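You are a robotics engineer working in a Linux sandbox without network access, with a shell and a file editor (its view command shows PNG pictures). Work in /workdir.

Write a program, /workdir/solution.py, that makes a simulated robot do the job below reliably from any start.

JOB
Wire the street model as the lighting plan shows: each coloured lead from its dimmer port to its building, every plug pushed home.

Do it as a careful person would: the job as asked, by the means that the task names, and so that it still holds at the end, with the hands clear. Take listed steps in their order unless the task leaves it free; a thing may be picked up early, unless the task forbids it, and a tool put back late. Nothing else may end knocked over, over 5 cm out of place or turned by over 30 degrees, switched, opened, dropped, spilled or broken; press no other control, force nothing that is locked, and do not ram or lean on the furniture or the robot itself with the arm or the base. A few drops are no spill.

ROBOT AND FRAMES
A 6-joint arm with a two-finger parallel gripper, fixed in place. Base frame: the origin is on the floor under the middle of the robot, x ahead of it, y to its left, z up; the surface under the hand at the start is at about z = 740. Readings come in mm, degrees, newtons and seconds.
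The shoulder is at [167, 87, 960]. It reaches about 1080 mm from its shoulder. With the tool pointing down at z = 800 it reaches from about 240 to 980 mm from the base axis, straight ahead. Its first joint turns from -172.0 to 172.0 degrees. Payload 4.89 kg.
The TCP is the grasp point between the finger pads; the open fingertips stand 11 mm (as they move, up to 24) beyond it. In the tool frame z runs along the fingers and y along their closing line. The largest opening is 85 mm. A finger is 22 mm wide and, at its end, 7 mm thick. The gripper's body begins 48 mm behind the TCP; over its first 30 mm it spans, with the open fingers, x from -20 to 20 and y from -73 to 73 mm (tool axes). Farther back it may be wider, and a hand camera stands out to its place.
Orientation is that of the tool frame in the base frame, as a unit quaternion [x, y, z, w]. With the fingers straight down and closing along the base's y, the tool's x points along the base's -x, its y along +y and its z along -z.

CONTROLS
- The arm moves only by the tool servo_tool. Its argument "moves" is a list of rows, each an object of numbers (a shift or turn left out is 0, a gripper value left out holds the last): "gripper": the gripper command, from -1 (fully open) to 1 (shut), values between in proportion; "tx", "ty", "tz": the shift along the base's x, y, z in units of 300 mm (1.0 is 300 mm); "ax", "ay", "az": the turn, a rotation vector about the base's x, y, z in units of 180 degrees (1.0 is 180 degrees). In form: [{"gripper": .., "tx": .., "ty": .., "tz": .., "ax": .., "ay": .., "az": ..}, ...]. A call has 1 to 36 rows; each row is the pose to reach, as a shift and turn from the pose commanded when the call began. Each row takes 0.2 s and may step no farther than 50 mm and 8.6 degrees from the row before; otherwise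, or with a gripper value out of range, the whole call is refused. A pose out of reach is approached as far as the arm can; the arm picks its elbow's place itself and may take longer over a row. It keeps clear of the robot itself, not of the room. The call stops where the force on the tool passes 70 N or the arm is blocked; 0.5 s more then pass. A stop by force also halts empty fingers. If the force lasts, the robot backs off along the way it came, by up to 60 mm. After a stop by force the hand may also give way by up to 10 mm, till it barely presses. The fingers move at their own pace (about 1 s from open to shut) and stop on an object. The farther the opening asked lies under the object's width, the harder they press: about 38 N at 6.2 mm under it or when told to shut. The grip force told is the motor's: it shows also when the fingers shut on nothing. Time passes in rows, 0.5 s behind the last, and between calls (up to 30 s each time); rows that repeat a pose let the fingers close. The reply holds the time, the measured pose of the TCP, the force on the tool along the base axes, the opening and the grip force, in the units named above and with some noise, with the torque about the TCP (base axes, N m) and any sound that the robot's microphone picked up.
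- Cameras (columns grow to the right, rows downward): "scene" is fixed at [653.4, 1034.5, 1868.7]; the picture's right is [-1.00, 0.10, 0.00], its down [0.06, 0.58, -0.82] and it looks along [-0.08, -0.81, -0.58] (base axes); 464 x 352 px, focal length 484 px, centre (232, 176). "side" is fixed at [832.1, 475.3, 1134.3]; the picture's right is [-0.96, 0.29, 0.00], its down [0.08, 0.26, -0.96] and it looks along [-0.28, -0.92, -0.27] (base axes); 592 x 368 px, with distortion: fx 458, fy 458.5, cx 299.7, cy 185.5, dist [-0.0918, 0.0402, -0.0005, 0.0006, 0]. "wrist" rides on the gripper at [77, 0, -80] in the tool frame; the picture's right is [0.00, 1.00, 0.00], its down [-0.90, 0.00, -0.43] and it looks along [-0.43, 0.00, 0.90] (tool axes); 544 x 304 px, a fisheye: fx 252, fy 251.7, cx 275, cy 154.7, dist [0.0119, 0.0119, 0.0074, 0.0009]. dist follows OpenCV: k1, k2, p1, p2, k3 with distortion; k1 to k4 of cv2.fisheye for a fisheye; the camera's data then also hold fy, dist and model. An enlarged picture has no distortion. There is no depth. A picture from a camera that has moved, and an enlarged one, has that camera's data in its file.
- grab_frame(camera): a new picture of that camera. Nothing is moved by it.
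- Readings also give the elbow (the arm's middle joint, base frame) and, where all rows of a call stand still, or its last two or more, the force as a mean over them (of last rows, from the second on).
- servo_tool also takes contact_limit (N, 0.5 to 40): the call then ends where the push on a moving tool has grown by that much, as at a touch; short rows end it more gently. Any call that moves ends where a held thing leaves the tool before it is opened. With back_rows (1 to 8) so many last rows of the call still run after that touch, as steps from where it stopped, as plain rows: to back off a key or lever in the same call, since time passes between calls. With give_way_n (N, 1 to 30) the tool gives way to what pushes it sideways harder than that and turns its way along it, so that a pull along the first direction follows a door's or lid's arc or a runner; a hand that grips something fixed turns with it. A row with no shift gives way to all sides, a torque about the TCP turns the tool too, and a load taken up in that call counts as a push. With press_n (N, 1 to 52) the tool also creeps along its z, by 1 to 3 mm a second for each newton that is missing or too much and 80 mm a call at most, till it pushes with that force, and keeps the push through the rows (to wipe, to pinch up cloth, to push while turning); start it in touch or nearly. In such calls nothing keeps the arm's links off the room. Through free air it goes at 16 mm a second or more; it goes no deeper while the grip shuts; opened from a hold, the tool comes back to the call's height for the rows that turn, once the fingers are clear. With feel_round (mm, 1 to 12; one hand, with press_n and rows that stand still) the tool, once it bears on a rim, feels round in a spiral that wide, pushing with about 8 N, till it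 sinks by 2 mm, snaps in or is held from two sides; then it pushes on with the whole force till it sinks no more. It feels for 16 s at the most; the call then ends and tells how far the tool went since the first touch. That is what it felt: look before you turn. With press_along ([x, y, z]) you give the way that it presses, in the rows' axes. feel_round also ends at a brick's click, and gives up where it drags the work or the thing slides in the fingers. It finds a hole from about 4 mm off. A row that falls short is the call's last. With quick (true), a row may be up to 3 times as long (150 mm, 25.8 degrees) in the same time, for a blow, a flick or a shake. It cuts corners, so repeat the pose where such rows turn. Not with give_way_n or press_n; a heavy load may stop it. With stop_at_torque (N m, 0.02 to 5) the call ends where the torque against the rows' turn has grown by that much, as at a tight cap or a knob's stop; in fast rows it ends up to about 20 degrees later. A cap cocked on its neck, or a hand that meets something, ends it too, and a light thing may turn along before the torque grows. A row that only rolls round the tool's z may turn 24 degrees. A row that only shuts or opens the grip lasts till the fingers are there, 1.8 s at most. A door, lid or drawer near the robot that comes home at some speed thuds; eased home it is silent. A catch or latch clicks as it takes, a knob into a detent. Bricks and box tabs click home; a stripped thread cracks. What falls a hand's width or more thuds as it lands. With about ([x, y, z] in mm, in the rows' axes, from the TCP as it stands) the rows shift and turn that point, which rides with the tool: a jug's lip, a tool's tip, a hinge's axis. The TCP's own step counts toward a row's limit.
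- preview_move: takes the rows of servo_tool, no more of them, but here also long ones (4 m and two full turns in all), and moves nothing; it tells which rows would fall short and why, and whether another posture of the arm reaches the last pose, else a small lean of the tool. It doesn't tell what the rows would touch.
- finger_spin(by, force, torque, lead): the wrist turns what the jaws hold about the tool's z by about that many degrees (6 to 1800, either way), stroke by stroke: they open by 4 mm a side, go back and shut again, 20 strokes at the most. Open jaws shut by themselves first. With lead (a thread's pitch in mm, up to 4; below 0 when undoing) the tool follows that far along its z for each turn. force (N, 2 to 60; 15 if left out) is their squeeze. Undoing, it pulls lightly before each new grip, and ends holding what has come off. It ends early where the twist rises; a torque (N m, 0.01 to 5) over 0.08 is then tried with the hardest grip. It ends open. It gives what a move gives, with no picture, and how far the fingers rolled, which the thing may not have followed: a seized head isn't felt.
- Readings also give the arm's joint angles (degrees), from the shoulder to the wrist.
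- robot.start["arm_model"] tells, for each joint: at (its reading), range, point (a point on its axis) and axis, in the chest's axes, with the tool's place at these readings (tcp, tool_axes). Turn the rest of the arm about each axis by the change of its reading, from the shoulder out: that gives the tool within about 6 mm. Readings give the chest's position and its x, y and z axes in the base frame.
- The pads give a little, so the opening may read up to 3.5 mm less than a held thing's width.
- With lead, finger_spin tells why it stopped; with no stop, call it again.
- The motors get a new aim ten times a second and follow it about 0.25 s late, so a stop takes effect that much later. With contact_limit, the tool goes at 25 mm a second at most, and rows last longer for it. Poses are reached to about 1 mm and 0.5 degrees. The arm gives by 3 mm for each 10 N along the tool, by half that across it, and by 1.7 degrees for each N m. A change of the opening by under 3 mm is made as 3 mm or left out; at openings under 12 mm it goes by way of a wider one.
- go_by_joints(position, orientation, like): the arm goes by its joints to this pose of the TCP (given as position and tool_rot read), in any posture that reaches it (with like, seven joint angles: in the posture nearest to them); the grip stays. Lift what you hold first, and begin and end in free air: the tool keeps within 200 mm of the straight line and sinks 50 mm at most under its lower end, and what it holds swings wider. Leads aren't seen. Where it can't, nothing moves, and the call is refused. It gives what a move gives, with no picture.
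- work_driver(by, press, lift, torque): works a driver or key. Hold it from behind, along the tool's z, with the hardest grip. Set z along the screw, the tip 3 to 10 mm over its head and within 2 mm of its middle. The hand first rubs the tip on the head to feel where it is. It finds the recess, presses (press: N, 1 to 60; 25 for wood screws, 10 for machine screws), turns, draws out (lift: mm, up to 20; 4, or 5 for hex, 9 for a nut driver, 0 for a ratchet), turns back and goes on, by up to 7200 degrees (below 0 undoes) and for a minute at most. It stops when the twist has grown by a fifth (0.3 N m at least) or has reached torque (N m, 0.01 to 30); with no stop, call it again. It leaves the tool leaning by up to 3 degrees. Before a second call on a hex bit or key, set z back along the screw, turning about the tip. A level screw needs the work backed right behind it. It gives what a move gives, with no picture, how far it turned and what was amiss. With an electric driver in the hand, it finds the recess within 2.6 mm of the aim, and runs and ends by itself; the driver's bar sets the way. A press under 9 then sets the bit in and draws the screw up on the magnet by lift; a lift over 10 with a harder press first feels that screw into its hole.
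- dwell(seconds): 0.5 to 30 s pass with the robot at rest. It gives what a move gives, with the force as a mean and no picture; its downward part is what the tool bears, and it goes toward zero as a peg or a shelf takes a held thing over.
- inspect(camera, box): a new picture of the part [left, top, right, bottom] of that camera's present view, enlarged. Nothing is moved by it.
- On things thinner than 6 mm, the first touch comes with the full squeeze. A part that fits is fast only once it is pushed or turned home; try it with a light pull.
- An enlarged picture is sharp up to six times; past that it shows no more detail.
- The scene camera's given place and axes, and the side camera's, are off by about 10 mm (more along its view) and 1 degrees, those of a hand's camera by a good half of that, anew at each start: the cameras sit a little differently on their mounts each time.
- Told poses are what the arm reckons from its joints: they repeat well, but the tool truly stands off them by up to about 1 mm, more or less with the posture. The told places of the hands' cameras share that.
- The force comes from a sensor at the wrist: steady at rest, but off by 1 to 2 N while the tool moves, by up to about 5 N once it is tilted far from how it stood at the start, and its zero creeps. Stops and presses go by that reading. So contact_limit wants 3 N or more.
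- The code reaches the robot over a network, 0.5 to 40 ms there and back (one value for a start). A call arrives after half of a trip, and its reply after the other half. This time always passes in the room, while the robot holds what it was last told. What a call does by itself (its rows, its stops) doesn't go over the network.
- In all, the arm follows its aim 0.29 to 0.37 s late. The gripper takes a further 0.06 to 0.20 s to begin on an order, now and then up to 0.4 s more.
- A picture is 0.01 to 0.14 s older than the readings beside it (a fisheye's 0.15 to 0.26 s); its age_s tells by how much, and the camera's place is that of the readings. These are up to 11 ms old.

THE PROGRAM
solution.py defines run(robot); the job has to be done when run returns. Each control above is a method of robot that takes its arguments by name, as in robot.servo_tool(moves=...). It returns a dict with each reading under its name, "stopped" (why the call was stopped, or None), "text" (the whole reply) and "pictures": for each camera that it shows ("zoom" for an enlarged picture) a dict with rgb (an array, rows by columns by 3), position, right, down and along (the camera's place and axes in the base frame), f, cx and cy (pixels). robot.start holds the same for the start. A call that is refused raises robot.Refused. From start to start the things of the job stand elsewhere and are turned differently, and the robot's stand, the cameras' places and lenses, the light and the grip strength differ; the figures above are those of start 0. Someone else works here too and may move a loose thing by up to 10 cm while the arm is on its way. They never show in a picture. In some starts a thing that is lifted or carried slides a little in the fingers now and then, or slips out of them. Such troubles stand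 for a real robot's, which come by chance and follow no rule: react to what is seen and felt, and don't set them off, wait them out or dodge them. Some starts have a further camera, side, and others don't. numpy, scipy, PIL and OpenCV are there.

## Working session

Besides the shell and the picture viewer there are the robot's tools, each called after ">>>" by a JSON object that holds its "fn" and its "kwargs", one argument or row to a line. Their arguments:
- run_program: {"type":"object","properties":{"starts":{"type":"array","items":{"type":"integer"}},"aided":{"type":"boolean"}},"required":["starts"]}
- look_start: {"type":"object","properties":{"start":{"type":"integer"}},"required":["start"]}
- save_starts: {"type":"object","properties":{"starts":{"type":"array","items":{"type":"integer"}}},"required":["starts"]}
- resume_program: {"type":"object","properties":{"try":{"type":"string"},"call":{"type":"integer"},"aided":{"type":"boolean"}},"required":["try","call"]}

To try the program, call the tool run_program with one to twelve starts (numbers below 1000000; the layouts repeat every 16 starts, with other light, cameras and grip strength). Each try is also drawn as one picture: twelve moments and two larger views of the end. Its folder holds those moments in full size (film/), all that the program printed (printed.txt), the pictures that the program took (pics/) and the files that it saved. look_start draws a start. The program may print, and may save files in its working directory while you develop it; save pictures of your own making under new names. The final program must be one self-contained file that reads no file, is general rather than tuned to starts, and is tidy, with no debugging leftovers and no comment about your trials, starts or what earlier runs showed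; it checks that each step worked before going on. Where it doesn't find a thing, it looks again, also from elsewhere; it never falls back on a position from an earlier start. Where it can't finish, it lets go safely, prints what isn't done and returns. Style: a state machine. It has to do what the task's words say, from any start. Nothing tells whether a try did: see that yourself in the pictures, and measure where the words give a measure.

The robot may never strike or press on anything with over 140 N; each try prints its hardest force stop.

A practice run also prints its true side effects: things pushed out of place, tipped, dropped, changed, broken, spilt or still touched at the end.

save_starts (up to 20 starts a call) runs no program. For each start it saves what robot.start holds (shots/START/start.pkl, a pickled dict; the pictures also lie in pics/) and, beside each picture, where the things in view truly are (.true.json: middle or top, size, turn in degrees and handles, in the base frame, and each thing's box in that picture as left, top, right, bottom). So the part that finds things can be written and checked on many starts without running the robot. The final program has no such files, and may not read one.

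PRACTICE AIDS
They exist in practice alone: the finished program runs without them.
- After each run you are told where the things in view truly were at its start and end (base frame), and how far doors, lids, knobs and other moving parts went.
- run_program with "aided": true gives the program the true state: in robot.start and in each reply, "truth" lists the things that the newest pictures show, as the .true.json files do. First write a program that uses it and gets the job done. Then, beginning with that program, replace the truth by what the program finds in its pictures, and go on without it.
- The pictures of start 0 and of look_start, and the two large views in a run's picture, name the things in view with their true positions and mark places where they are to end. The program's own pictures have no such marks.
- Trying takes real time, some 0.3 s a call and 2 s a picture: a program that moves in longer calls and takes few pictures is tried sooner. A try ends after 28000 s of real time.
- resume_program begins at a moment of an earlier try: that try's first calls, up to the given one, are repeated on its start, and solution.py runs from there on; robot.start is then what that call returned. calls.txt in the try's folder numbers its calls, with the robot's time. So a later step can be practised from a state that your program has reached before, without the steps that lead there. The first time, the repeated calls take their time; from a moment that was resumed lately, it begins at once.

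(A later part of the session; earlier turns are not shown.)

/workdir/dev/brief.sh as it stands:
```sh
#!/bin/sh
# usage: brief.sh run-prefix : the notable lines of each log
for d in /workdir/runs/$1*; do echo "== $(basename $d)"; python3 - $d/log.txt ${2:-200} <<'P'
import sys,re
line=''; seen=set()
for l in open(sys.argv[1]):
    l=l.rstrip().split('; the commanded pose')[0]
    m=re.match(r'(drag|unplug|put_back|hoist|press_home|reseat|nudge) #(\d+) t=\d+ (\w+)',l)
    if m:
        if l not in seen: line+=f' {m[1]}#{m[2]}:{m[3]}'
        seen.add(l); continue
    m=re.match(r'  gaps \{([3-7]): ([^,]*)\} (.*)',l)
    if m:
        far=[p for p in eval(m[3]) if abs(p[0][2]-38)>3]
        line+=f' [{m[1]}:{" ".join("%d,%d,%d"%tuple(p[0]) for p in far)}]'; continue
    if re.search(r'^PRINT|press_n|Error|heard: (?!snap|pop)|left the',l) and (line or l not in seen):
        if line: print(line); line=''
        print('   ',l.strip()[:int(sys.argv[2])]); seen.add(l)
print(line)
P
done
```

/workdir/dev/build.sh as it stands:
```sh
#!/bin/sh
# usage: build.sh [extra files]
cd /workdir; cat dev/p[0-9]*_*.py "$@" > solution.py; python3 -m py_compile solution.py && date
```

View /workdir/v/a.png

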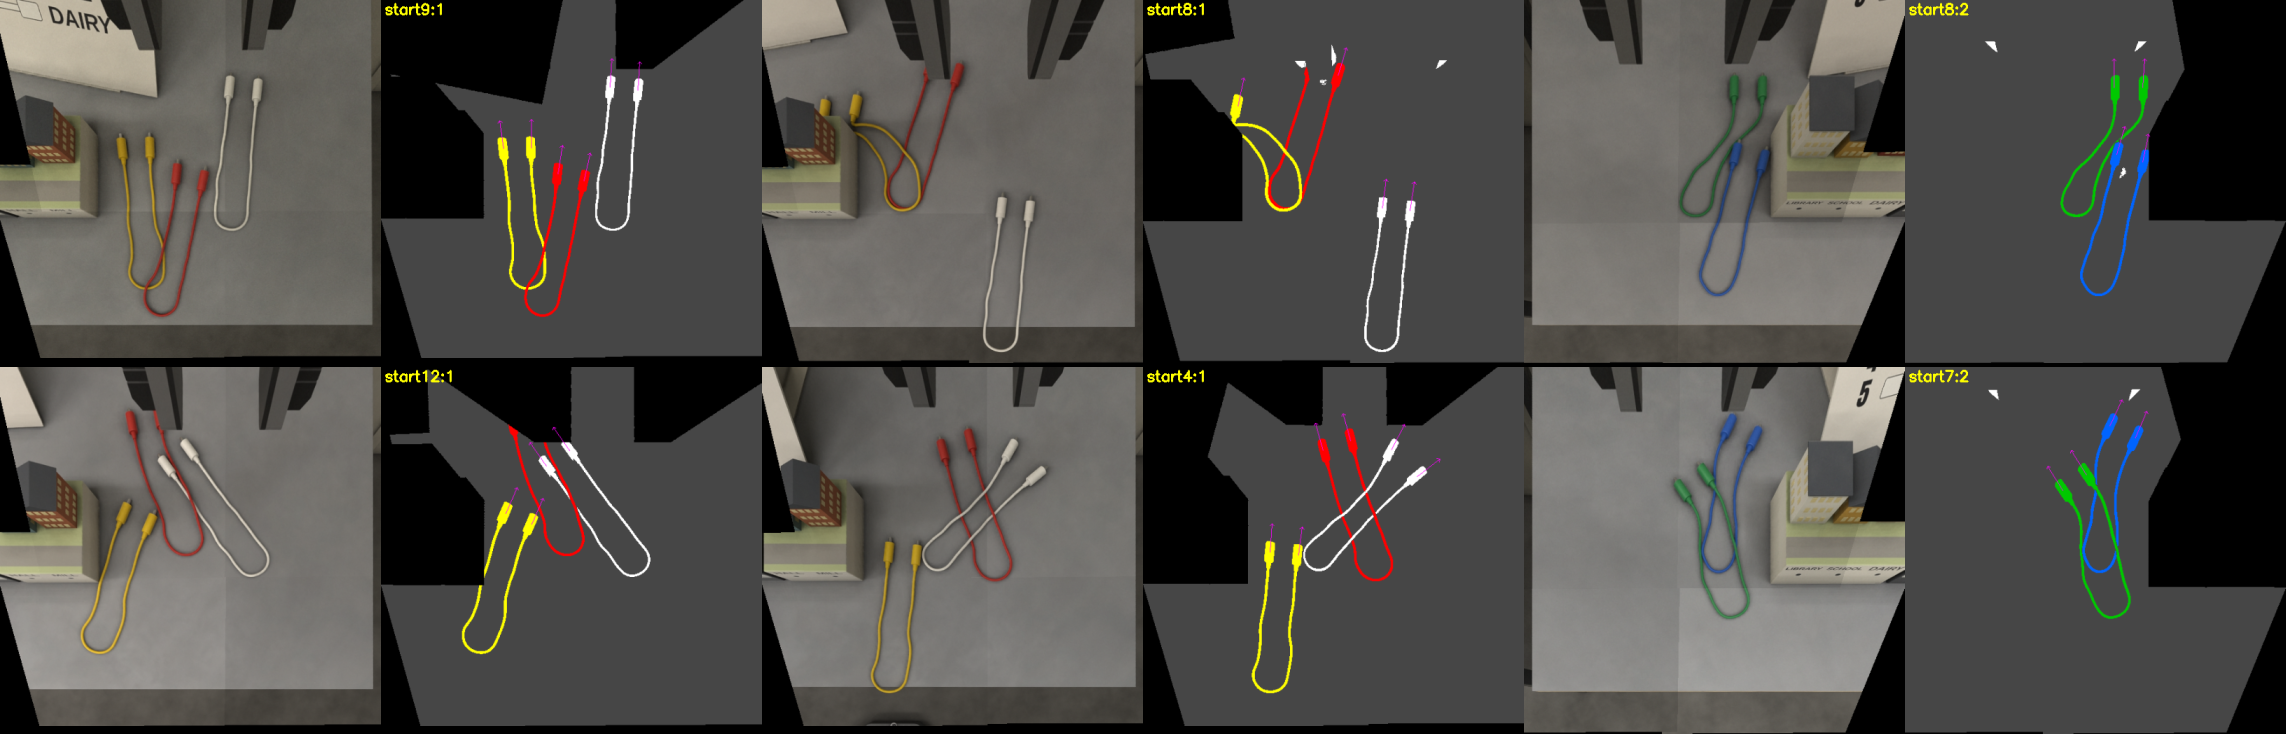

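```bash
cd /workdir && dev/build.sh dev/t_debug.py && python3 -c "import ast;ast.parse(open('solution.py').read())"
```

```text
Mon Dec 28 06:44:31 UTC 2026
```

>>> {"fn": "run_program", "kwargs": {
  "starts": [3,4,13,9,2,5,6,14,15],
  "aided": true
}}

```text
start 3: the program ran to its end; ended at 721 s after 381 calls; force stops 0; side effects: none; picture: runs/023_start3/film.png
truly, at the start (base frame, mm): red model lead middle [428.0, -800.0, 745.0]; red plug middle [553.0, -834.0, 747.0], turned -120.0 degrees; blue model lead middle [831.0, -221.0, 744.0]; blue plug middle [903.0, -327.0, 747.0], turned -156.0 degrees; blue plug middle [863.0, -347.0, 747.0], turned -155.0 degrees; yellow model lead middle [378.0, -608.0, 743.0]; yellow plug middle [442.0, -721.0, 747.0], turned -164.0 degrees; yellow plug middle [400.0, -733.0, 747.0], turned -164.0 degrees; green model lead middle [789.0, -190.0, 744.0]; green plug middle [919.0, -188.0, 747.0], turned -100.0 degrees; green plug middle [910.0, -233.0, 747.0], turned -98.0 degrees; white model lead middle [308.0, -790.0, 743.0]; white plug middle [372.0, -902.0, 747.0], turned -160.0 degrees; white plug middle [330.0, -917.0, 747.0], turned -160.0 degrees
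truly, at the end (base frame, mm): red model lead middle [562.0, -278.0, 755.0]; red plug middle [599.0, -398.0, 778.0], turned -135.0 degrees; red plug middle [678.0, -318.0, 779.0], turned -135.0 degrees; blue model lead middle [442.0, -406.0, 759.0]; blue plug middle [458.0, -539.0, 778.0], turned -135.0 degrees; blue plug middle [573.0, -423.0, 778.0], turned -135.0 degrees; yellow model lead middle [552.0, -297.0, 766.0]; yellow plug middle [548.0, -449.0, 778.0], turned -135.0 degrees; yellow plug middle [720.0, -277.0, 778.0], turned -135.0 degrees; green model lead middle [381.0, -446.0, 752.0]; green plug middle [522.0, -474.0, 777.0], turned -134.0 degrees; green plug middle [417.0, -580.0, 778.0], turned -135.0 degrees; white model lead middle [503.0, -358.0, 758.0]; white plug middle [497.0, -500.0, 778.0], turned -135.0 degrees; white plug middle [638.0, -359.0, 778.0], turned -135.0 degrees; lighting plan middle [778.0, -697.0, 872.0], turned -124.0 degrees
filled 10 {} cpu 40

start 4: the program ran to its end; ended at 1308 s after 564 calls; force stops 0; side effects: none; picture: runs/023_start4/film.png
truly, at the start (base frame, mm): red model lead middle [269.0, -737.0, 744.0]; red plug middle [391.0, -775.0, 747.0], turned -121.0 degrees; red plug middle [372.0, -817.0, 747.0], turned -121.0 degrees; blue model lead middle [750.0, -72.0, 743.0]; blue plug middle [794.0, -193.0, 747.0], turned -170.0 degrees; blue plug middle [750.0, -201.0, 747.0], turned -170.0 degrees; yellow model lead middle [241.0, -515.0, 743.0]; yellow plug middle [338.0, -601.0, 747.0], turned -141.0 degrees; yellow plug middle [304.0, -628.0, 747.0], turned -141.0 degrees; green model lead middle [736.0, -199.0, 744.0]; green plug middle [848.0, -241.0, 747.0],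 turned -106.0 degrees; green plug middle [836.0, -284.0, 747.0], turned -106.0 degrees; white model lead middle [282.0, -724.0, 745.0]; white plug middle [316.0, -850.0, 747.0], turned -164.0 degrees; white plug middle [259.0, -851.0, 747.0], turned 174.0 degrees
truly, at the end (base frame, mm): red model lead middle [480.0, -213.0, 757.0]; red plug middle [528.0, -327.0, 778.0], turned -135.0 degrees; red plug middle [608.0, -247.0, 778.0], turned -135.0 degrees; blue model lead middle [359.0, -345.0, 764.0]; blue plug middle [387.0, -468.0, 778.0], turned -134.0 degrees; blue plug middle [503.0, -353.0, 778.0], turned -135.0 degrees; yellow model lead middle [501.0, -229.0, 760.0]; yellow plug middle [477.0, -378.0, 778.0], turned -135.0 degrees; yellow plug middle [649.0, -206.0, 778.0], turned -135.0 degrees; green model lead middle [326.0, -383.0, 755.0]; green plug middle [346.0, -509.0, 778.0], turned -135.0 degrees; green plug middle [451.0, -404.0, 778.0], turned -135.0 degrees; white model lead middle [427.0, -289.0, 757.0]; white plug middle [426.0, -429.0, 778.0], turned -135.0 degrees; white plug middle [567.0, -288.0, 778.0], turned -135.0 degrees; lighting plan middle [729.0, -569.0, 872.0], turned -150.0 degrees
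filled 10 {'blue': 7} cpu 44

start 13: the program ran to its end; ended at 1533 s after 661 calls; force stops 0; side effects: none; picture: runs/023_start13/film.png
truly, at the start (base frame, mm): red model lead middle [368.0, -666.0, 748.0]; red plug middle [459.0, -757.0, 747.0], turned -148.0 degrees; red plug middle [421.0, -780.0, 747.0], turned -148.0 degrees; blue model lead middle [806.0, -118.0, 743.0]; blue plug middle [860.0, -235.0, 747.0], turned -165.0 degrees; yellow model lead middle [275.0, -668.0, 743.0]; yellow plug middle [404.0, -666.0, 747.0], turned -99.0 degrees; yellow plug middle [397.0, -710.0, 747.0], turned -99.0 degrees; green model lead middle [792.0, -17.0, 744.0]; green plug middle [900.0, -89.0, 747.0], turned -134.0 degrees; green plug middle [869.0, -120.0, 747.0], turned -134.0 degrees; white model lead middle [204.0, -613.0, 744.0]; white plug middle [275.0, -721.0, 747.0], turned -155.0 degrees; white plug middle [235.0, -739.0, 747.0], turned -156.0 degrees
truly, at the end (base frame, mm): red model lead middle [518.0, -166.0, 751.0]; red plug middle [643.0, -212.0, 778.0], turned -135.0 degrees; red plug middle [563.0, -292.0, 778.0], turned -135.0 degrees; blue model lead middle [408.0, -300.0, 755.0]; blue plug middle [423.0, -432.0, 778.0], turned -136.0 degrees; blue plug middle [538.0, -317.0, 778.0], turned -134.0 degrees; yellow model lead middle [547.0, -187.0, 769.0]; yellow plug middle [684.0, -171.0, 778.0], turned -135.0 degrees; yellow plug middle [513.0, -343.0, 778.0], turned -135.0 degrees; green model lead middle [360.0, -342.0, 754.0]; green plug middle [382.0, -473.0, 778.0], turned -136.0 degrees; green plug middle [487.0, -368.0, 778.0], turned -135.0 degrees; white model lead middle [466.0, -237.0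, 762.0]; white plug middle [461.0, -394.0, 778.0], turned -135.0 degrees; white plug middle [602.0, -252.0, 778.0], turned -136.0 degrees; lighting plan middle [715.0, -589.0, 872.0], turned -131.0 degrees
filled 10 {'red': 4, 'yellow': 7} cpu 58

start 9: the program ran to its end; ended at 665 s after 365 calls; force stops 0; side effects: none; picture: runs/023_start9/film.png
truly, at the start (base frame, mm): red model lead middle [385.0, -545.0, 744.0]; red plug middle [473.0, -641.0, 747.0], turned -141.0 degrees; red plug middle [436.0, -662.0, 747.0], turned -147.0 degrees; blue model lead middle [938.0, -199.0, 743.0]; blue plug middle [1050.0, -240.0, 747.0], turned -103.0 degrees; blue plug middle [1040.0, -283.0, 747.0], turned -103.0 degrees; yellow model lead middle [449.0, -543.0, 743.0]; yellow plug middle [561.0, -609.0, 747.0], turned -128.0 degrees; yellow plug middle [531.0, -640.0, 747.0], turned -134.0 degrees; green model lead middle [955.0, -49.0, 743.0]; green plug middle [1064.0, -119.0, 747.0], turned -133.0 degrees; green plug middle [1034.0, -152.0, 747.0], turned -133.0 degrees; white model lead middle [413.0, -712.0, 743.0]; white plug middle [510.0, -796.0, 747.0], turned -141.0 degrees; white plug middle [476.0, -824.0, 747.0], turned -141.0 degrees
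truly, at the end (base frame, mm): red model lead middle [664.0, -170.0, 754.0]; red plug middle [705.0, -292.0, 778.0], turned -135.0 degrees; red plug middle [785.0, -212.0, 778.0], turned -135.0 degrees; blue model lead middle [539.0, -311.0, 758.0]; blue plug middle [564.0, -432.0, 778.0], turned -135.0 degrees; blue plug middle [679.0, -317.0, 778.0], turned -134.0 degrees; yellow model lead middle [670.0, -188.0, 769.0]; yellow plug middle [654.0, -343.0, 778.0], turned -135.0 degrees; yellow plug middle [826.0, -171.0, 778.0], turned -135.0 degrees; green model lead middle [505.0, -334.0, 756.0]; green plug middle [523.0, -473.0, 777.0], turned -137.0 degrees; green plug middle [628.0, -368.0, 777.0], turned -135.0 degrees; white model lead middle [602.0, -252.0, 760.0]; white plug middle [603.0, -393.0, 778.0], turned -135.0 degrees; white plug middle [743.0, -252.0, 778.0], turned -135.0 degrees; lighting plan middle [807.0, -666.0, 872.0], turned -146.0 degrees
filled 10 {} cpu 39

start 2: the program ran to its end; ended at 632 s after 353 calls; force stops 0; side effects: none; picture: runs/023_start2/film.png
truly, at the start (base frame, mm): red model lead middle [307.0, -497.0, 743.0]; red plug middle [403.0, -584.0, 747.0], turned -142.0 degrees; red plug middle [368.0, -611.0, 747.0], turned -142.0 degrees; blue model lead middle [829.0, 4.0, 743.0]; blue plug middle [882.0, -114.0, 747.0], turned -166.0 degrees; blue plug middle [840.0, -125.0, 747.0], turned -165.0 degrees; yellow model lead middle [438.0, -508.0, 743.0]; yellow plug middle [554.0, -564.0, 747.0], turned -126.0 degrees; yellow plug middle [528.0, -600.0, 747.0], turned -126.0 degrees; green model lead middle [963.0, -61.0, 743.0]; green plug middle [1057.0, -150.0, 747.0], turned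 -143.0 degrees; green plug middle [1022.0, -176.0, 747.0], turned -143.0 degrees; white model lead middle [227.0, -607.0, 743.0]; white plug middle [346.0, -658.0, 747.0], turned -123.0 degrees; white plug middle [322.0, -695.0, 747.0], turned -123.0 degrees
truly, at the end (base frame, mm): red model lead middle [588.0, -106.0, 756.0]; red plug middle [634.0, -221.0, 778.0], turned -135.0 degrees; red plug middle [714.0, -141.0, 778.0], turned -135.0 degrees; blue model lead middle [475.0, -236.0, 757.0]; blue plug middle [493.0, -361.0, 777.0], turned -136.0 degrees; blue plug middle [608.0, -247.0, 778.0], turned -134.0 degrees; yellow model lead middle [608.0, -125.0, 760.0]; yellow plug middle [583.0, -272.0, 778.0], turned -135.0 degrees; yellow plug middle [755.0, -100.0, 778.0], turned -135.0 degrees; green model lead middle [439.0, -260.0, 757.0]; green plug middle [453.0, -403.0, 778.0], turned -136.0 degrees; green plug middle [558.0, -297.0, 778.0], turned -135.0 degrees; white model lead middle [532.0, -182.0, 760.0]; white plug middle [532.0, -323.0, 778.0], turned -135.0 degrees; white plug middle [673.0, -182.0, 778.0], turned -135.0 degrees; lighting plan middle [902.0, -460.0, 872.0], turned -119.0 degrees
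filled 10 {} cpu 36

start 5: the program ran to its end; ended at 701 s after 382 calls; force stops 0; side effects: none; picture: runs/023_start5/film.png
truly, at the start (base frame, mm): red model lead middle [318.0, -732.0, 743.0]; red plug middle [426.0, -802.0, 747.0], turned -132.0 degrees; red plug middle [397.0, -834.0, 747.0], turned -132.0 degrees; blue model lead middle [691.0, -181.0, 743.0]; blue plug middle [800.0, -238.0, 747.0], turned -116.0 degrees; blue plug middle [781.0, -278.0, 747.0], turned -116.0 degrees; yellow model lead middle [326.0, -560.0, 743.0]; yellow plug middle [424.0, -647.0, 747.0], turned -148.0 degrees; yellow plug middle [387.0, -670.0, 747.0], turned -148.0 degrees; green model lead middle [812.0, -177.0, 743.0]; green plug middle [891.0, -275.0, 747.0], turned -143.0 degrees; white model lead middle [158.0, -736.0, 743.0]; white plug middle [279.0, -781.0, 747.0], turned -120.0 degrees; white plug middle [257.0, -819.0, 747.0], turned -120.0 degrees
truly, at the end (base frame, mm): red model lead middle [465.0, -278.0, 767.0]; red plug middle [528.0, -327.0, 778.0], turned -135.0 degrees; red plug middle [608.0, -247.0, 778.0], turned -134.0 degrees; blue model lead middle [387.0, -329.0, 763.0]; blue plug middle [387.0, -468.0, 778.0], turned -135.0 degrees; blue plug middle [502.0, -353.0, 777.0], turned -134.0 degrees; yellow model lead middle [500.0, -229.0, 759.0]; yellow plug middle [477.0, -378.0, 778.0], turned -135.0 degrees; yellow plug middle [649.0, -206.0, 778.0], turned -135.0 degrees; green model lead middle [367.0, -359.0, 770.0]; green plug middle [347.0, -508.0, 777.0], turned -138.0 degrees; green plug middle [452.0, -403.0, 778.0], turned -135.0 degrees; white model lead middle [414.0, -286.0, 767.0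]; white plug middle [425.0, -428.0, 778.0], turned -135.0 degrees; white plug middle [567.0, -288.0, 777.0], turned -135.0 degrees; lighting plan middle [710.0, -678.0, 872.0], turned -151.0 degrees
filled 10 {} cpu 40

start 6: the program ran to its end; ended at 624 s after 345 calls; force stops 0; side effects: none; picture: runs/023_start6/film.png
truly, at the start (base frame, mm): red model lead middle [248.0, -620.0, 743.0]; red plug middle [328.0, -721.0, 747.0], turned -151.0 degrees; red plug middle [290.0, -742.0, 747.0], turned -151.0 degrees; blue model lead middle [786.0, -253.0, 743.0]; blue plug middle [903.0, -306.0, 747.0], turned -123.0 degrees; blue plug middle [879.0, -343.0, 747.0], turned -123.0 degrees; yellow model lead middle [355.0, -676.0, 743.0]; yellow plug middle [462.0, -738.0, 747.0], turned -119.0 degrees; yellow plug middle [441.0, -777.0, 747.0], turned -119.0 degrees; green model lead middle [814.0, -120.0, 743.0]; green plug middle [940.0, -148.0, 747.0], turned -112.0 degrees; green plug middle [924.0, -189.0, 747.0], turned -112.0 degrees; white model lead middle [306.0, -796.0, 743.0]; white plug middle [379.0, -902.0, 747.0], turned -155.0 degrees; white plug middle [339.0, -920.0, 747.0], turned -155.0 degrees; lighting plan middle [782.0, -639.0, 872.0], turned -129.0 degrees
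truly, at the end (base frame, mm): red model lead middle [555.0, -279.0, 755.0]; red plug middle [599.0, -398.0, 778.0], turned -135.0 degrees; red plug middle [679.0, -318.0, 778.0], turned -135.0 degrees; blue model lead middle [435.0, -418.0, 758.0]; blue plug middle [458.0, -538.0, 778.0], turned -135.0 degrees; blue plug middle [573.0, -423.0, 778.0], turned -134.0 degrees; yellow model lead middle [568.0, -303.0, 764.0]; yellow plug middle [548.0, -449.0, 778.0], turned -135.0 degrees; yellow plug middle [720.0, -277.0, 778.0], turned -135.0 degrees; green model lead middle [398.0, -442.0, 757.0]; green plug middle [417.0, -579.0, 778.0], turned -136.0 degrees; green plug middle [522.0, -474.0, 778.0], turned -135.0 degrees; white model lead middle [496.0, -360.0, 760.0]; white plug middle [497.0, -500.0, 778.0], turned -135.0 degrees; white plug middle [638.0, -359.0, 778.0], turned -135.0 degrees; lighting plan middle [782.0, -639.0, 872.0], turned -129.0 degrees
filled 10 {} cpu 36

start 14: the program ran to its end; ended at 643 s after 365 calls; force stops 0; side effects: none; picture: runs/023_start14/film.png
truly, at the start (base frame, mm): red model lead middle [195.0, -606.0, 744.0]; red plug middle [306.0, -685.0, 747.0], turned -136.0 degrees; red plug middle [264.0, -708.0, 747.0], turned -130.0 degrees; blue model lead middle [670.0, -123.0, 743.0]; blue plug middle [769.0, -205.0, 747.0], turned -139.0 degrees; blue plug middle [736.0, -234.0, 747.0], turned -139.0 degrees; yellow model lead middle [251.0, -590.0, 743.0]; yellow plug middle [379.0, -605.0, 747.0], turned -109.0 degrees; yellow plug middle [367.0, -647.0, 747.0], turned -110.0 degrees; green model lead middle [827.0, -153.0, 743.0]; green plug middle [937.0, -219.0, 747.0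], turned -131.0 degrees; green plug middle [908.0, -252.0, 747.0], turned -131.0 degrees; white model lead middle [191.0, -731.0, 743.0]; white plug middle [268.0, -834.0, 747.0], turned -153.0 degrees; white plug middle [229.0, -854.0, 747.0], turned -153.0 degrees
truly, at the end (base frame, mm): red model lead middle [486.0, -207.0, 754.0]; red plug middle [528.0, -327.0, 778.0], turned -135.0 degrees; red plug middle [608.0, -247.0, 778.0], turned -135.0 degrees; blue model lead middle [366.0, -345.0, 759.0]; blue plug middle [387.0, -468.0, 778.0], turned -136.0 degrees; blue plug middle [502.0, -353.0, 778.0], turned -134.0 degrees; yellow model lead middle [493.0, -225.0, 769.0]; yellow plug middle [477.0, -378.0, 778.0], turned -135.0 degrees; yellow plug middle [649.0, -206.0, 778.0], turned -135.0 degrees; green model lead middle [329.0, -369.0, 757.0]; green plug middle [346.0, -509.0, 778.0], turned -136.0 degrees; green plug middle [452.0, -403.0, 778.0], turned -135.0 degrees; white model lead middle [426.0, -288.0, 760.0]; white plug middle [426.0, -429.0, 778.0], turned -135.0 degrees; white plug middle [567.0, -288.0, 778.0], turned -135.0 degrees; lighting plan middle [705.0, -588.0, 872.0], turned -134.0 degrees
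filled 10 {} cpu 39

start 15: the program ran to its end; ended at 642 s after 345 calls; force stops 0; side effects: none; picture: runs/023_start15/film.png
truly, at the start (base frame, mm): red model lead middle [318.0, -715.0, 744.0]; red plug middle [411.0, -804.0, 747.0], turned -138.0 degrees; red plug middle [377.0, -829.0, 747.0], turned -144.0 degrees; blue model lead middle [813.0, -193.0, 743.0]; blue plug middle [882.0, -301.0, 747.0], turned -157.0 degrees; blue plug middle [842.0, -318.0, 747.0], turned -157.0 degrees; yellow model lead middle [369.0, -692.0, 744.0]; yellow plug middle [487.0, -718.0, 747.0], turned -114.0 degrees; yellow plug middle [481.0, -770.0, 747.0], turned -121.0 degrees; green model lead middle [859.0, -68.0, 743.0]; green plug middle [936.0, -171.0, 747.0], turned -153.0 degrees; green plug middle [897.0, -191.0, 747.0], turned -153.0 degrees; white model lead middle [204.0, -784.0, 743.0]; white plug middle [322.0, -836.0, 747.0], turned -123.0 degrees; white plug middle [298.0, -872.0, 747.0], turned -123.0 degrees
truly, at the end (base frame, mm): red model lead middle [593.0, -314.0, 755.0]; red plug middle [634.0, -433.0, 778.0], turned -135.0 degrees; red plug middle [714.0, -353.0, 778.0], turned -135.0 degrees; blue model lead middle [474.0, -449.0, 757.0]; blue plug middle [494.0, -574.0, 778.0], turned -135.0 degrees; blue plug middle [608.0, -459.0, 778.0], turned -134.0 degrees; yellow model lead middle [618.0, -328.0, 758.0]; yellow plug middle [583.0, -484.0, 778.0], turned -135.0 degrees; yellow plug middle [755.0, -312.0, 778.0], turned -135.0 degrees; green model lead middle [437.0, -473.0, 757.0]; green plug middle [453.0, -615.0, 778.0], turned -136.0 degrees; green plug middle [558.0, -510.0, 778.0], turned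 -135.0 degrees; white model lead middle [532.0, -393.0, 758.0]; white plug middle [532.0, -535.0, 777.0], turned -136.0 degrees; white plug middle [673.0, -394.0, 778.0], turned -134.0 degrees; lighting plan middle [792.0, -777.0, 872.0], turned -119.0 degrees
filled 10 {} cpu 34
```

```bash
cd /workdir && dev/brief.sh 023 130
```

```text
== 023_start13
 drag#30:red
    PRINT pick: the fingers met something over the red plug
 hoist#139:red [3:-105,372,7] [6:-122,278,7] drag#252:blue [4:-76,343,7] hoist#333:white [7:-170,296,7] hoist#392:yellow [5:-29,284,7] unplug#415:yellow hoist#421:yellow [5:-181,-126,-256] unplug#453:yellow hoist#459:yellow [5:-42,290,7] unplug#482:yellow hoist#488:yellow [5:-248,-112,-246] unplug#520:yellow hoist#526:yellow [5:-44,299,7] unplug#548:yellow hoist#554:yellow [5:-160,-370,7] unplug#577:yellow hoist#583:yellow [5:-37,308,7] unplug#605:yellow hoist#611:yellow [5:-160,-377,7]
== 023_start14
 drag#30:blue [4:-67,337,7] drag#105:green [6:-115,268,7] [3:-61,-292,7] drag#229:yellow [5:-24,-282,7] drag#298:white [7:-98,-381,7]
== 023_start15
 drag#30:blue [4:-68,339,7] [6:-137,269,7] [7:-83,-381,7] drag#215:yellow hoist#239:yellow [5:-169,369,7] [3:-102,-241,7]
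== 023_start2
 drag#30:blue [4:-64,343,7] drag#106:green [6:-125,268,7] drag#179:yellow [5:-50,-294,7] [3:-106,-245,7] [7:-89,-368,7]
== 023_start3
 drag#30:red [3:-42,-262,7] drag#109:white [7:-86,-378,7] drag#185:yellow [5:-69,-297,7] hoist#268:green [6:13,-291,7] drag#318:blue [4:-85,321,7]
== 023_start4
 drag#30:green [6:-73,295,7] hoist#116:blue [4:-26,294,7] unplug#136:blue hoist#142:blue [4:-17,302,7] unplug#164:blue hoist#170:blue [4:-22,302,7] unplug#192:blue hoist#198:blue [4:-178,29,-289] unplug#230:blue hoist#236:blue [4:-17,312,7] unplug#258:blue hoist#264:blue [4:-166,-336,7] unplug#286:blue hoist#292:blue [4:-29,319,7] unplug#314:blue hoist#320:blue [4:-144,-323,7] drag#368:yellow [5:-40,-279,7] hoist#446:white [7:-23,-395,7] drag#496:red [3:-117,-272,7]
== 023_start5
 drag#30:blue [4:-64,347,7] drag#106:green [6:-89,289,7] drag#179:yellow [5:-25,-289,7] drag#248:red [3:-108,-260,7] drag#315:white [7:-98,-380,7]
== 023_start6
 drag#30:blue [4:-78,342,7] [6:-136,265,7] drag#158:yellow [5:-73,-285,7] [3:14,-286,7] drag#277:white [7:-57,-355,7]
== 023_start9
 drag#30:blue [4:-64,333,7] drag#107:green [6:-122,268,7] [3:-66,-299,8]
    #223 {'press_n': 40.0, 'feel_round': 5.0} [-17.  184.8  35.3] F [-0.7 -1.   0.2] gap 13.7 ['the tool went since the first touch: [
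 drag#232:yellow [5:-50,-296,7] drag#299:white [7:-87,-383,7]
```

```bash
cd /workdir && for s in 4 13 3 15; do echo == $s; grep "^  lane\|^hoist\|gaps {[3-7]: [^,]*}" runs/023_start$s/log.txt | grep -A2 "^hoist" | cut -c1-110 | grep -v "^--" | paste - - - | awk '{$2="";$3=""; print}' | sed 's/  */ /g' | cut -c1-230; done; sed -n 4,60p runs/023_start13/log.txt | grep -v hindr | cut -c1-250 | head -32; grep -B12 "^hoist #116" runs/023_start4/log.txt | cut -c1-250;  grep -B16 "^hoist #239" runs/023_start15/log.txt | cut -c1-250
```

```text
== 4
hoist blue 4 at [-123. 324. 95. -73. 5.] gap 13.9 lane [-70. 336. 470. -90. 5.3] gaps {4: 0.25} [([-26.0, 294.0, 7.0], 44, 90), ([-14.0, 37.0, 38.0], 0, 90)]
hoist blue 4 at [-53. 36. 29. -0. 5.] gap 13.6 lane [-70. 336. 470. -90. 5.] gaps {4: 0.0} [([-17.0, 302.0, 7.0], 43, 90), ([-14.0, 37.0, 38.0], 0, 90)]
hoist blue 4 at [-52. 36. 30. -0. 5.] gap 13.6 lane [-70. 336. 470. -90. 5.] gaps {4: 0.0} [([-22.0, 302.0, 7.0], 44, 90), ([-14.0, 37.0, 38.0], 0, 90)]
hoist blue 4 at [-53. 36. 30. 0. 5.] gap 13.6 lane [ -70. -264. 470. 90. 5.] gaps {4: 0.0} [([-178.0, 29.0, -289.0], 121, 5), ([-14.0, 37.0, 38.0], 0, 90)]
hoist blue 4 at [-52. 36. 31. 0. 5.] gap 13.6 lane [-70. 336. 470. -90. 5.1] gaps {4: 0.25} [([-17.0, 312.0, 7.0], 45, 90), ([-14.0, 37.0, 38.0], 0, 90)]
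hoist blue 4 at [-53. 37. 31. 0. 5.] gap 13.6 lane [ -70. -264. 470. 90. 5.1] gaps {4: 0.0} [([-166.0, -336.0, 7.0], -94, 90), ([-14.0, 37.0, 38.0], 0, 90)]
hoist blue 4 at [-52. 36. 30. 0. 5.] gap 13.6 lane [-70. 336. 470. -90. 5.] gaps {4: 0.25} [([-29.0, 319.0, 7.0], 44, 90), ([-14.0, 37.0, 38.0], 0, 90)]
hoist blue 4 at [-51. 36. 31. -0. 5.] gap 13.6 lane [ -70. -264. 470. 90. 5.1] gaps {4: 0.0} [([-144.0, -323.0, 7.0], -88, 90), ([-14.0, 37.0, 38.0], 0, 90)]
hoist white 7 at [ 204. -446. 95. -29. 5.] gap 13.6 lane [ -70. -372. 470. 90. 5.1] gaps {7: 0.0} [([-15.0, -71.0, 39.0], 0, 89), ([-23.0, -395.0, 7.0], -58, 90)]
== 13
hoist red 3 at [ -29. -352. 95. -5. 5.] gap 13.6 lane [-70. 302. 470. -90. 5.] gaps {3: 0.25} [([-105.0, 372.0, 7.0], 60, 90), ([-15.0, 71.0, 38.0], 0, 90)]
hoist white 7 at [ 74. -434. 95. -16. 5.] gap 14.0 lane [-95. 228. 470. -90. 4.9] gaps {7: 0.25} [([-15.0, -72.0, 38.0], 0, 90), ([-170.0, 296.0, 7.0], 111, 89)]
hoist yellow 5 at [ -9. -261. 95. 86. 5.] gap 14.0 lane [-70. 300. 470. -90. 4.8] gaps {5: 0.5} [([-29.0, 284.0, 7.0], 46, 90), ([-15.0, -0.0, 38.0], 0, 90)]
hoist yellow 5 at [-53. -0. 31. 0. 5.] gap 14.0 lane [ -70. -300. 470. 90. 5.3] gaps {5: 0.25} [([-181.0, -126.0, -256.0], 141, 7), ([-15.0, -1.0, 38.0], 0, 90)]
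hoist yellow 5 at [-52. -0. 30. -0. 5.] gap 13.6 lane [-70. 300. 470. -90. 4.9] gaps {5: 0.5} [([-42.0, 290.0, 7.0], 43, 90), ([-15.0, -0.0, 38.0], 0, 90)]
hoist yellow 5 at [-53. 1. 31. -0. 5.] gap 14.0 lane [ -70. -300. 470. 90. 4.9] gaps {5: 0.75} [([-248.0, -112.0, -246.0], 152, 16), ([-15.0, -1.0, 38.0], 0, 90)]
hoist yellow 5 at [-53. -0. 30. 0. 5.] gap 13.6 lane [-70. 300. 470. -90. 4.7] gaps {5: 0.25} [([-44.0, 299.0, 7.0], 47, 90), ([-15.0, -0.0, 38.0], 0, 90)]
hoist yellow 5 at [-53. 0. 31. -0. 5.] gap 14.0 lane [ -70. -300. 470. 90. 5.] gaps {5: 0.5} [([-160.0, -370.0, 7.0], -91, 90), ([-15.0, -1.0, 38.0], 0, 90)]
hoist yellow 5 at [-53. -0. 31. 0. 5.] gap 13.6 lane [-70. 300. 470. -90. 4.8] gaps {5: 0.25} [([-37.0, 308.0, 7.0], 49, 90), ([-15.0, -0.0, 38.0], 0, 90)]
hoist yellow 5 at [-52. -0. 30. 0. 5.] gap 13.6 lane [ -70. -300. 470. 90. 4.9] gaps {5: 0.25} [([-160.0, -377.0, 7.0], -89, 90), ([-15.0, -0.0, 38.0], 0, 90)]
== 3
hoist green 6 at [ 61. 446. 95. 35. 5.] gap 13.6 lane [ -70. -336. 470. 90. 4.8] gaps {6: 0.5} [([-16.0, -36.0, 37.0], 1, 93), ([13.0, -291.0, 7.0], -28, 90)]
== 15
hoist yellow 5 at [ -67. -249. 95. 18. 5.] gap 14.0 lane [-95. 300. 470. -90. 5.] gaps {5: 0.0} [([-15.0, 1.0, 38.0], 0, 91), ([-169.0, 369.0, 7.0], 100, 90)]
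choose #20 t=39 None None at [  4.   0. 421.  -0.  40.] gap 85.0
  survey d1 4 {'red': [([232.0, -374.0], -12)], 'yellow': [([164.0, -340.0], 36), ([138.0, -305.0], 36)], 'white': [([85.0, -436.0], -20), ([70.0, -477.0], -20)]}
  survey d2 4 {'blue': [([156.0, 321.0], -32), ([134.0, 283.0], -32)], 'green': [([80.0, 454.0], 0), ([81.0, 410.0], 0)]}
drag #30 t=50 red 3 at [-15. 430. 417.  -0.  -1.] gap 24.5
  survey d3 1 {'red': [], 'yellow': []}
    #34 {'contact_limit': 6.0} [  24.9 -313.9    5. ] F [0.3 0.6 0.2] gap 24.5 []
    #35 {'contact_limit': 4.0} [  24.8 -314.1    0.6] F [0.2 0.4 0.7] gap 24.5 ["stopped in row 11: the force on the tool changed by as much as was asked; the commanded pose now lies on the row's line, as far along as the tool got"]
    eased [ 0.2 -0.1  0.3] None
  dragged [  24.  -313.     0.  -108.9    0. ] hand [-250.  -315.   110.   -93.2    0. ]
choose #39 t=76 red 3 at [-250. -315.  110.  -93.    0.] gap 25.2
  survey d4 4 {'red': [([-42.0, -285.0], 8), ([-27.0, -352.0], -8)], 'yellow': [([-9.0, -282.0], 52), ([-63.0, -255.0], 92)], 'white': [([61.0, -465.0], -16), ([79.0, -435.0], -16)]}
  survey d5 4 {'blue': [([156.0, 321.0], -32), ([134.0, 283.0], -32)], 'green': [([80.0, 454.0], 0), ([81.0, 409.0], 0)]}
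pick #49 t=88 red 3 at [-15. 430. 417.  -0.  -1.] gap 25.2
  survey d6 1 {'red': [([-40.0, -286.0], 8), ([-26.0, -349.0], 0)], 'yellow': [([-8.0, -281.0], 52), ([-63.0, -257.0], 92)]}
  survey d7 1 {'red': [([-26.0, -353.0], -8), ([-40.0, -286.0], 12)], 'yellow': [([-8.0, -282.0], 52), ([-63.0, -257.0], 92)]}
  fit (array([ -42.7, -286.3,    8.7]), 7.7, -7.4) truth [([-43.0, -287.0, 9.0], 11, 82), ([-29.0, -353.0, 7.0], -7, 90)]
    #57 {'contact_limit': 6.0} [ -45.6 -286.3   13.6] F [0.4 0.  1.2] gap 25.2 ["stopped in row 6: the force on the tool changed by as much as was asked; the commanded pose now lies on the row's line, as far along as the tool got"]
PRINT pick: the fingers met something over the red plug
withdraw #57 t=106 red 3 at [ -46. -286.   14.    8.   -0.] gap 25.2
choose #59 t=110 red 3 at [ -46. -286.  110.    8.   -0.] gap 25.2
  survey d8 4 {'red': [([-42.0, -286.0], 4), ([-26.0, -351.0], -4)], 'yellow': [([-8.0, -282.0], 52), ([-63.0, -255.0], 92)], 'white': [([79.0, -435.0], -16), ([60.0, -465.0], -16)]}
  survey d9 4 {'blue': [([156.0, 321.0], -32), ([134.0, 283.0], -32)], 'green': [([81.0, 454.0], 0), ([81.0, 410.0], 0)]}
pick #69 t=121 red 3 at [-15. 430. 417.  -0.  -1.] gap 25.2
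  survey d10 1 {'red': [([-40.0, -286.0], 8), ([-24.0, -351.0], -4)], 'yellow': [([-62.0, -256.0], 92), ([-8.0, -281.0], 52)]}
  survey d11 1 {'red': [([-25.0, -353.0], -8), ([-39.0, -287.0], 8)], 'yellow': [([-7.0, -282.0], 52), ([-63.0, -257.0], 92)]}
  fit (array([ -42.7, -286.3,    8.9]), 7.0, -7.6) truth [([-43.0, -287.0, 9.0], 10, 83), ([-27.0, -353.0, 7.0], -6, 90)]
    #77 {'contact_limit': 6.0} [ -44.9 -286.4   13.2] F [0.3 0.1 0.6] gap 25.2 ["stopped in row 6: the force on the tool changed by as much as was asked; the commanded pose now lies on the row's line, as far along as the tool got"]
PRINT pick: the fingers met something over the red plug
withdraw #77 t=140 red 3 at [ -45. -286.   13.    7.   -0.] gap 25.2
choose #79 t=143 red 3 at [ -45. -286.  110.    7.   -0.] gap 25.2
  survey d12 4 {'red': [([-41.0, -285.0], 8), ([-26.0, -351.0], -4)], 'yellow': [([-8.0, -282.0], 52), ([-63.0, -255.0], 92)], 'white': [([60.0, -465.0], -16), ([79.0, -435.0], -16)]}
  survey d13 4 {'blue': [([156.0, 322.0], -28), ([134.0, 284.0], -28)], 'green': [([81.0, 410.0], 0), ([80.0, 454.0], 0)]}
choose #96 t=176 green 9 at [   1. -185.  210.    0.  -11.] gap 25.7
  survey d13 4 {'red': [([223.0, -384.0], 16), ([207.0, -341.0], 16)], 'yellow': [([45.0, -256.0], -4), ([41.0, -300.0], -4)], 'white': [([208.0, -449.0], -28), ([166.0, -490.0], -52)]}
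  survey d14 4 {'blue': [([-78.0, 361.0], -76), ([-123.0, 321.0], -72)]}
  hindrance red 25.0
  hindrance blue 0.0
  hindrance yellow 0.0
  hindrance white 10.0
pick #106 t=186 blue 4 at [-15. 430. 417.   0.  -1.] gap 25.7
  survey d15 1 {'blue': [([-122.0, 319.0], -72), ([-77.0, 359.0], -72)]}
  survey d16 1 {'blue': [([-122.0, 317.0], -76), ([-77.0, 359.0], -76)]}
  fit (array([-123.1,  321.6,    7. ]), -72.9, 0.0) truth [([-78.0, 363.0, 7.0], -75, 90), ([-124.0, 322.0, 7.0], -73, 90)]
    #114 {'contact_limit': 6.0} [-122.9  323.9    1.8] F [-0.2 -0.2  0.4] gap 25.7 []
hoist #116 t=207 blue 4 at [-123.  324.   95.  -73.    5.] gap 13.9
  hindrance yellow 8.0
drag #215 t=376 yellow 5 at [ -51. -400.  410.    0.    4.] gap 24.8
  survey d31 1 {'red': [], 'yellow': []}
    #219 {'contact_limit': 6.0} [-106.4 -334.8    6.2] F [-0.2 -0.4  0.1] gap 24.8 []
    #220 {'contact_limit': 4.0} [-106.7 -334.6    0.2] F [-0.5 -0.4  0.5] gap 24.8 ["stopped in row 13: the force on the tool changed by as much as was asked; the commanded pose now lies on the row's line, as far along as the tool got"]
    eased [-0.4  0.1  1. ] None
  dragged [-105.  -335.     0.   295.9    0. ] hand [-250.  -355.   110.   -72.6    0. ]
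choose #224 t=398 yellow 5 at [-250. -355.  110.  -73.    0.] gap 24.8
  survey d32 4 {'red': [([92.0, -349.0], -4), ([83.0, -391.0], -8)], 'yellow': [([-28.0, -323.0], 16), ([-63.0, -249.0], 20)]}
  hindrance red 9.0
  hindrance yellow 8.0
pick #229 t=402 yellow 5 at [ -51. -400.  410.    0.    4.] gap 24.8
  survey d33 1 {'yellow': [([-62.0, -249.0], 16)]}
  survey d34 1 {'yellow': [([-61.0, -248.0], 20)]}
  fit (array([ -64.2, -249.7,    7. ]), 17.6, 0.0) truth [([-65.0, -248.0, 7.0], 18, 90), ([-30.0, -323.0, 7.0], 16, 90)]
    #237 {'contact_limit': 6.0} [ -66.6 -250.4    2.3] F [ 0.4 -0.6  0.5] gap 24.8 []
hoist #239 t=422 yellow 5 at [ -67. -249.   95.   18.    5.] gap 14.0
```

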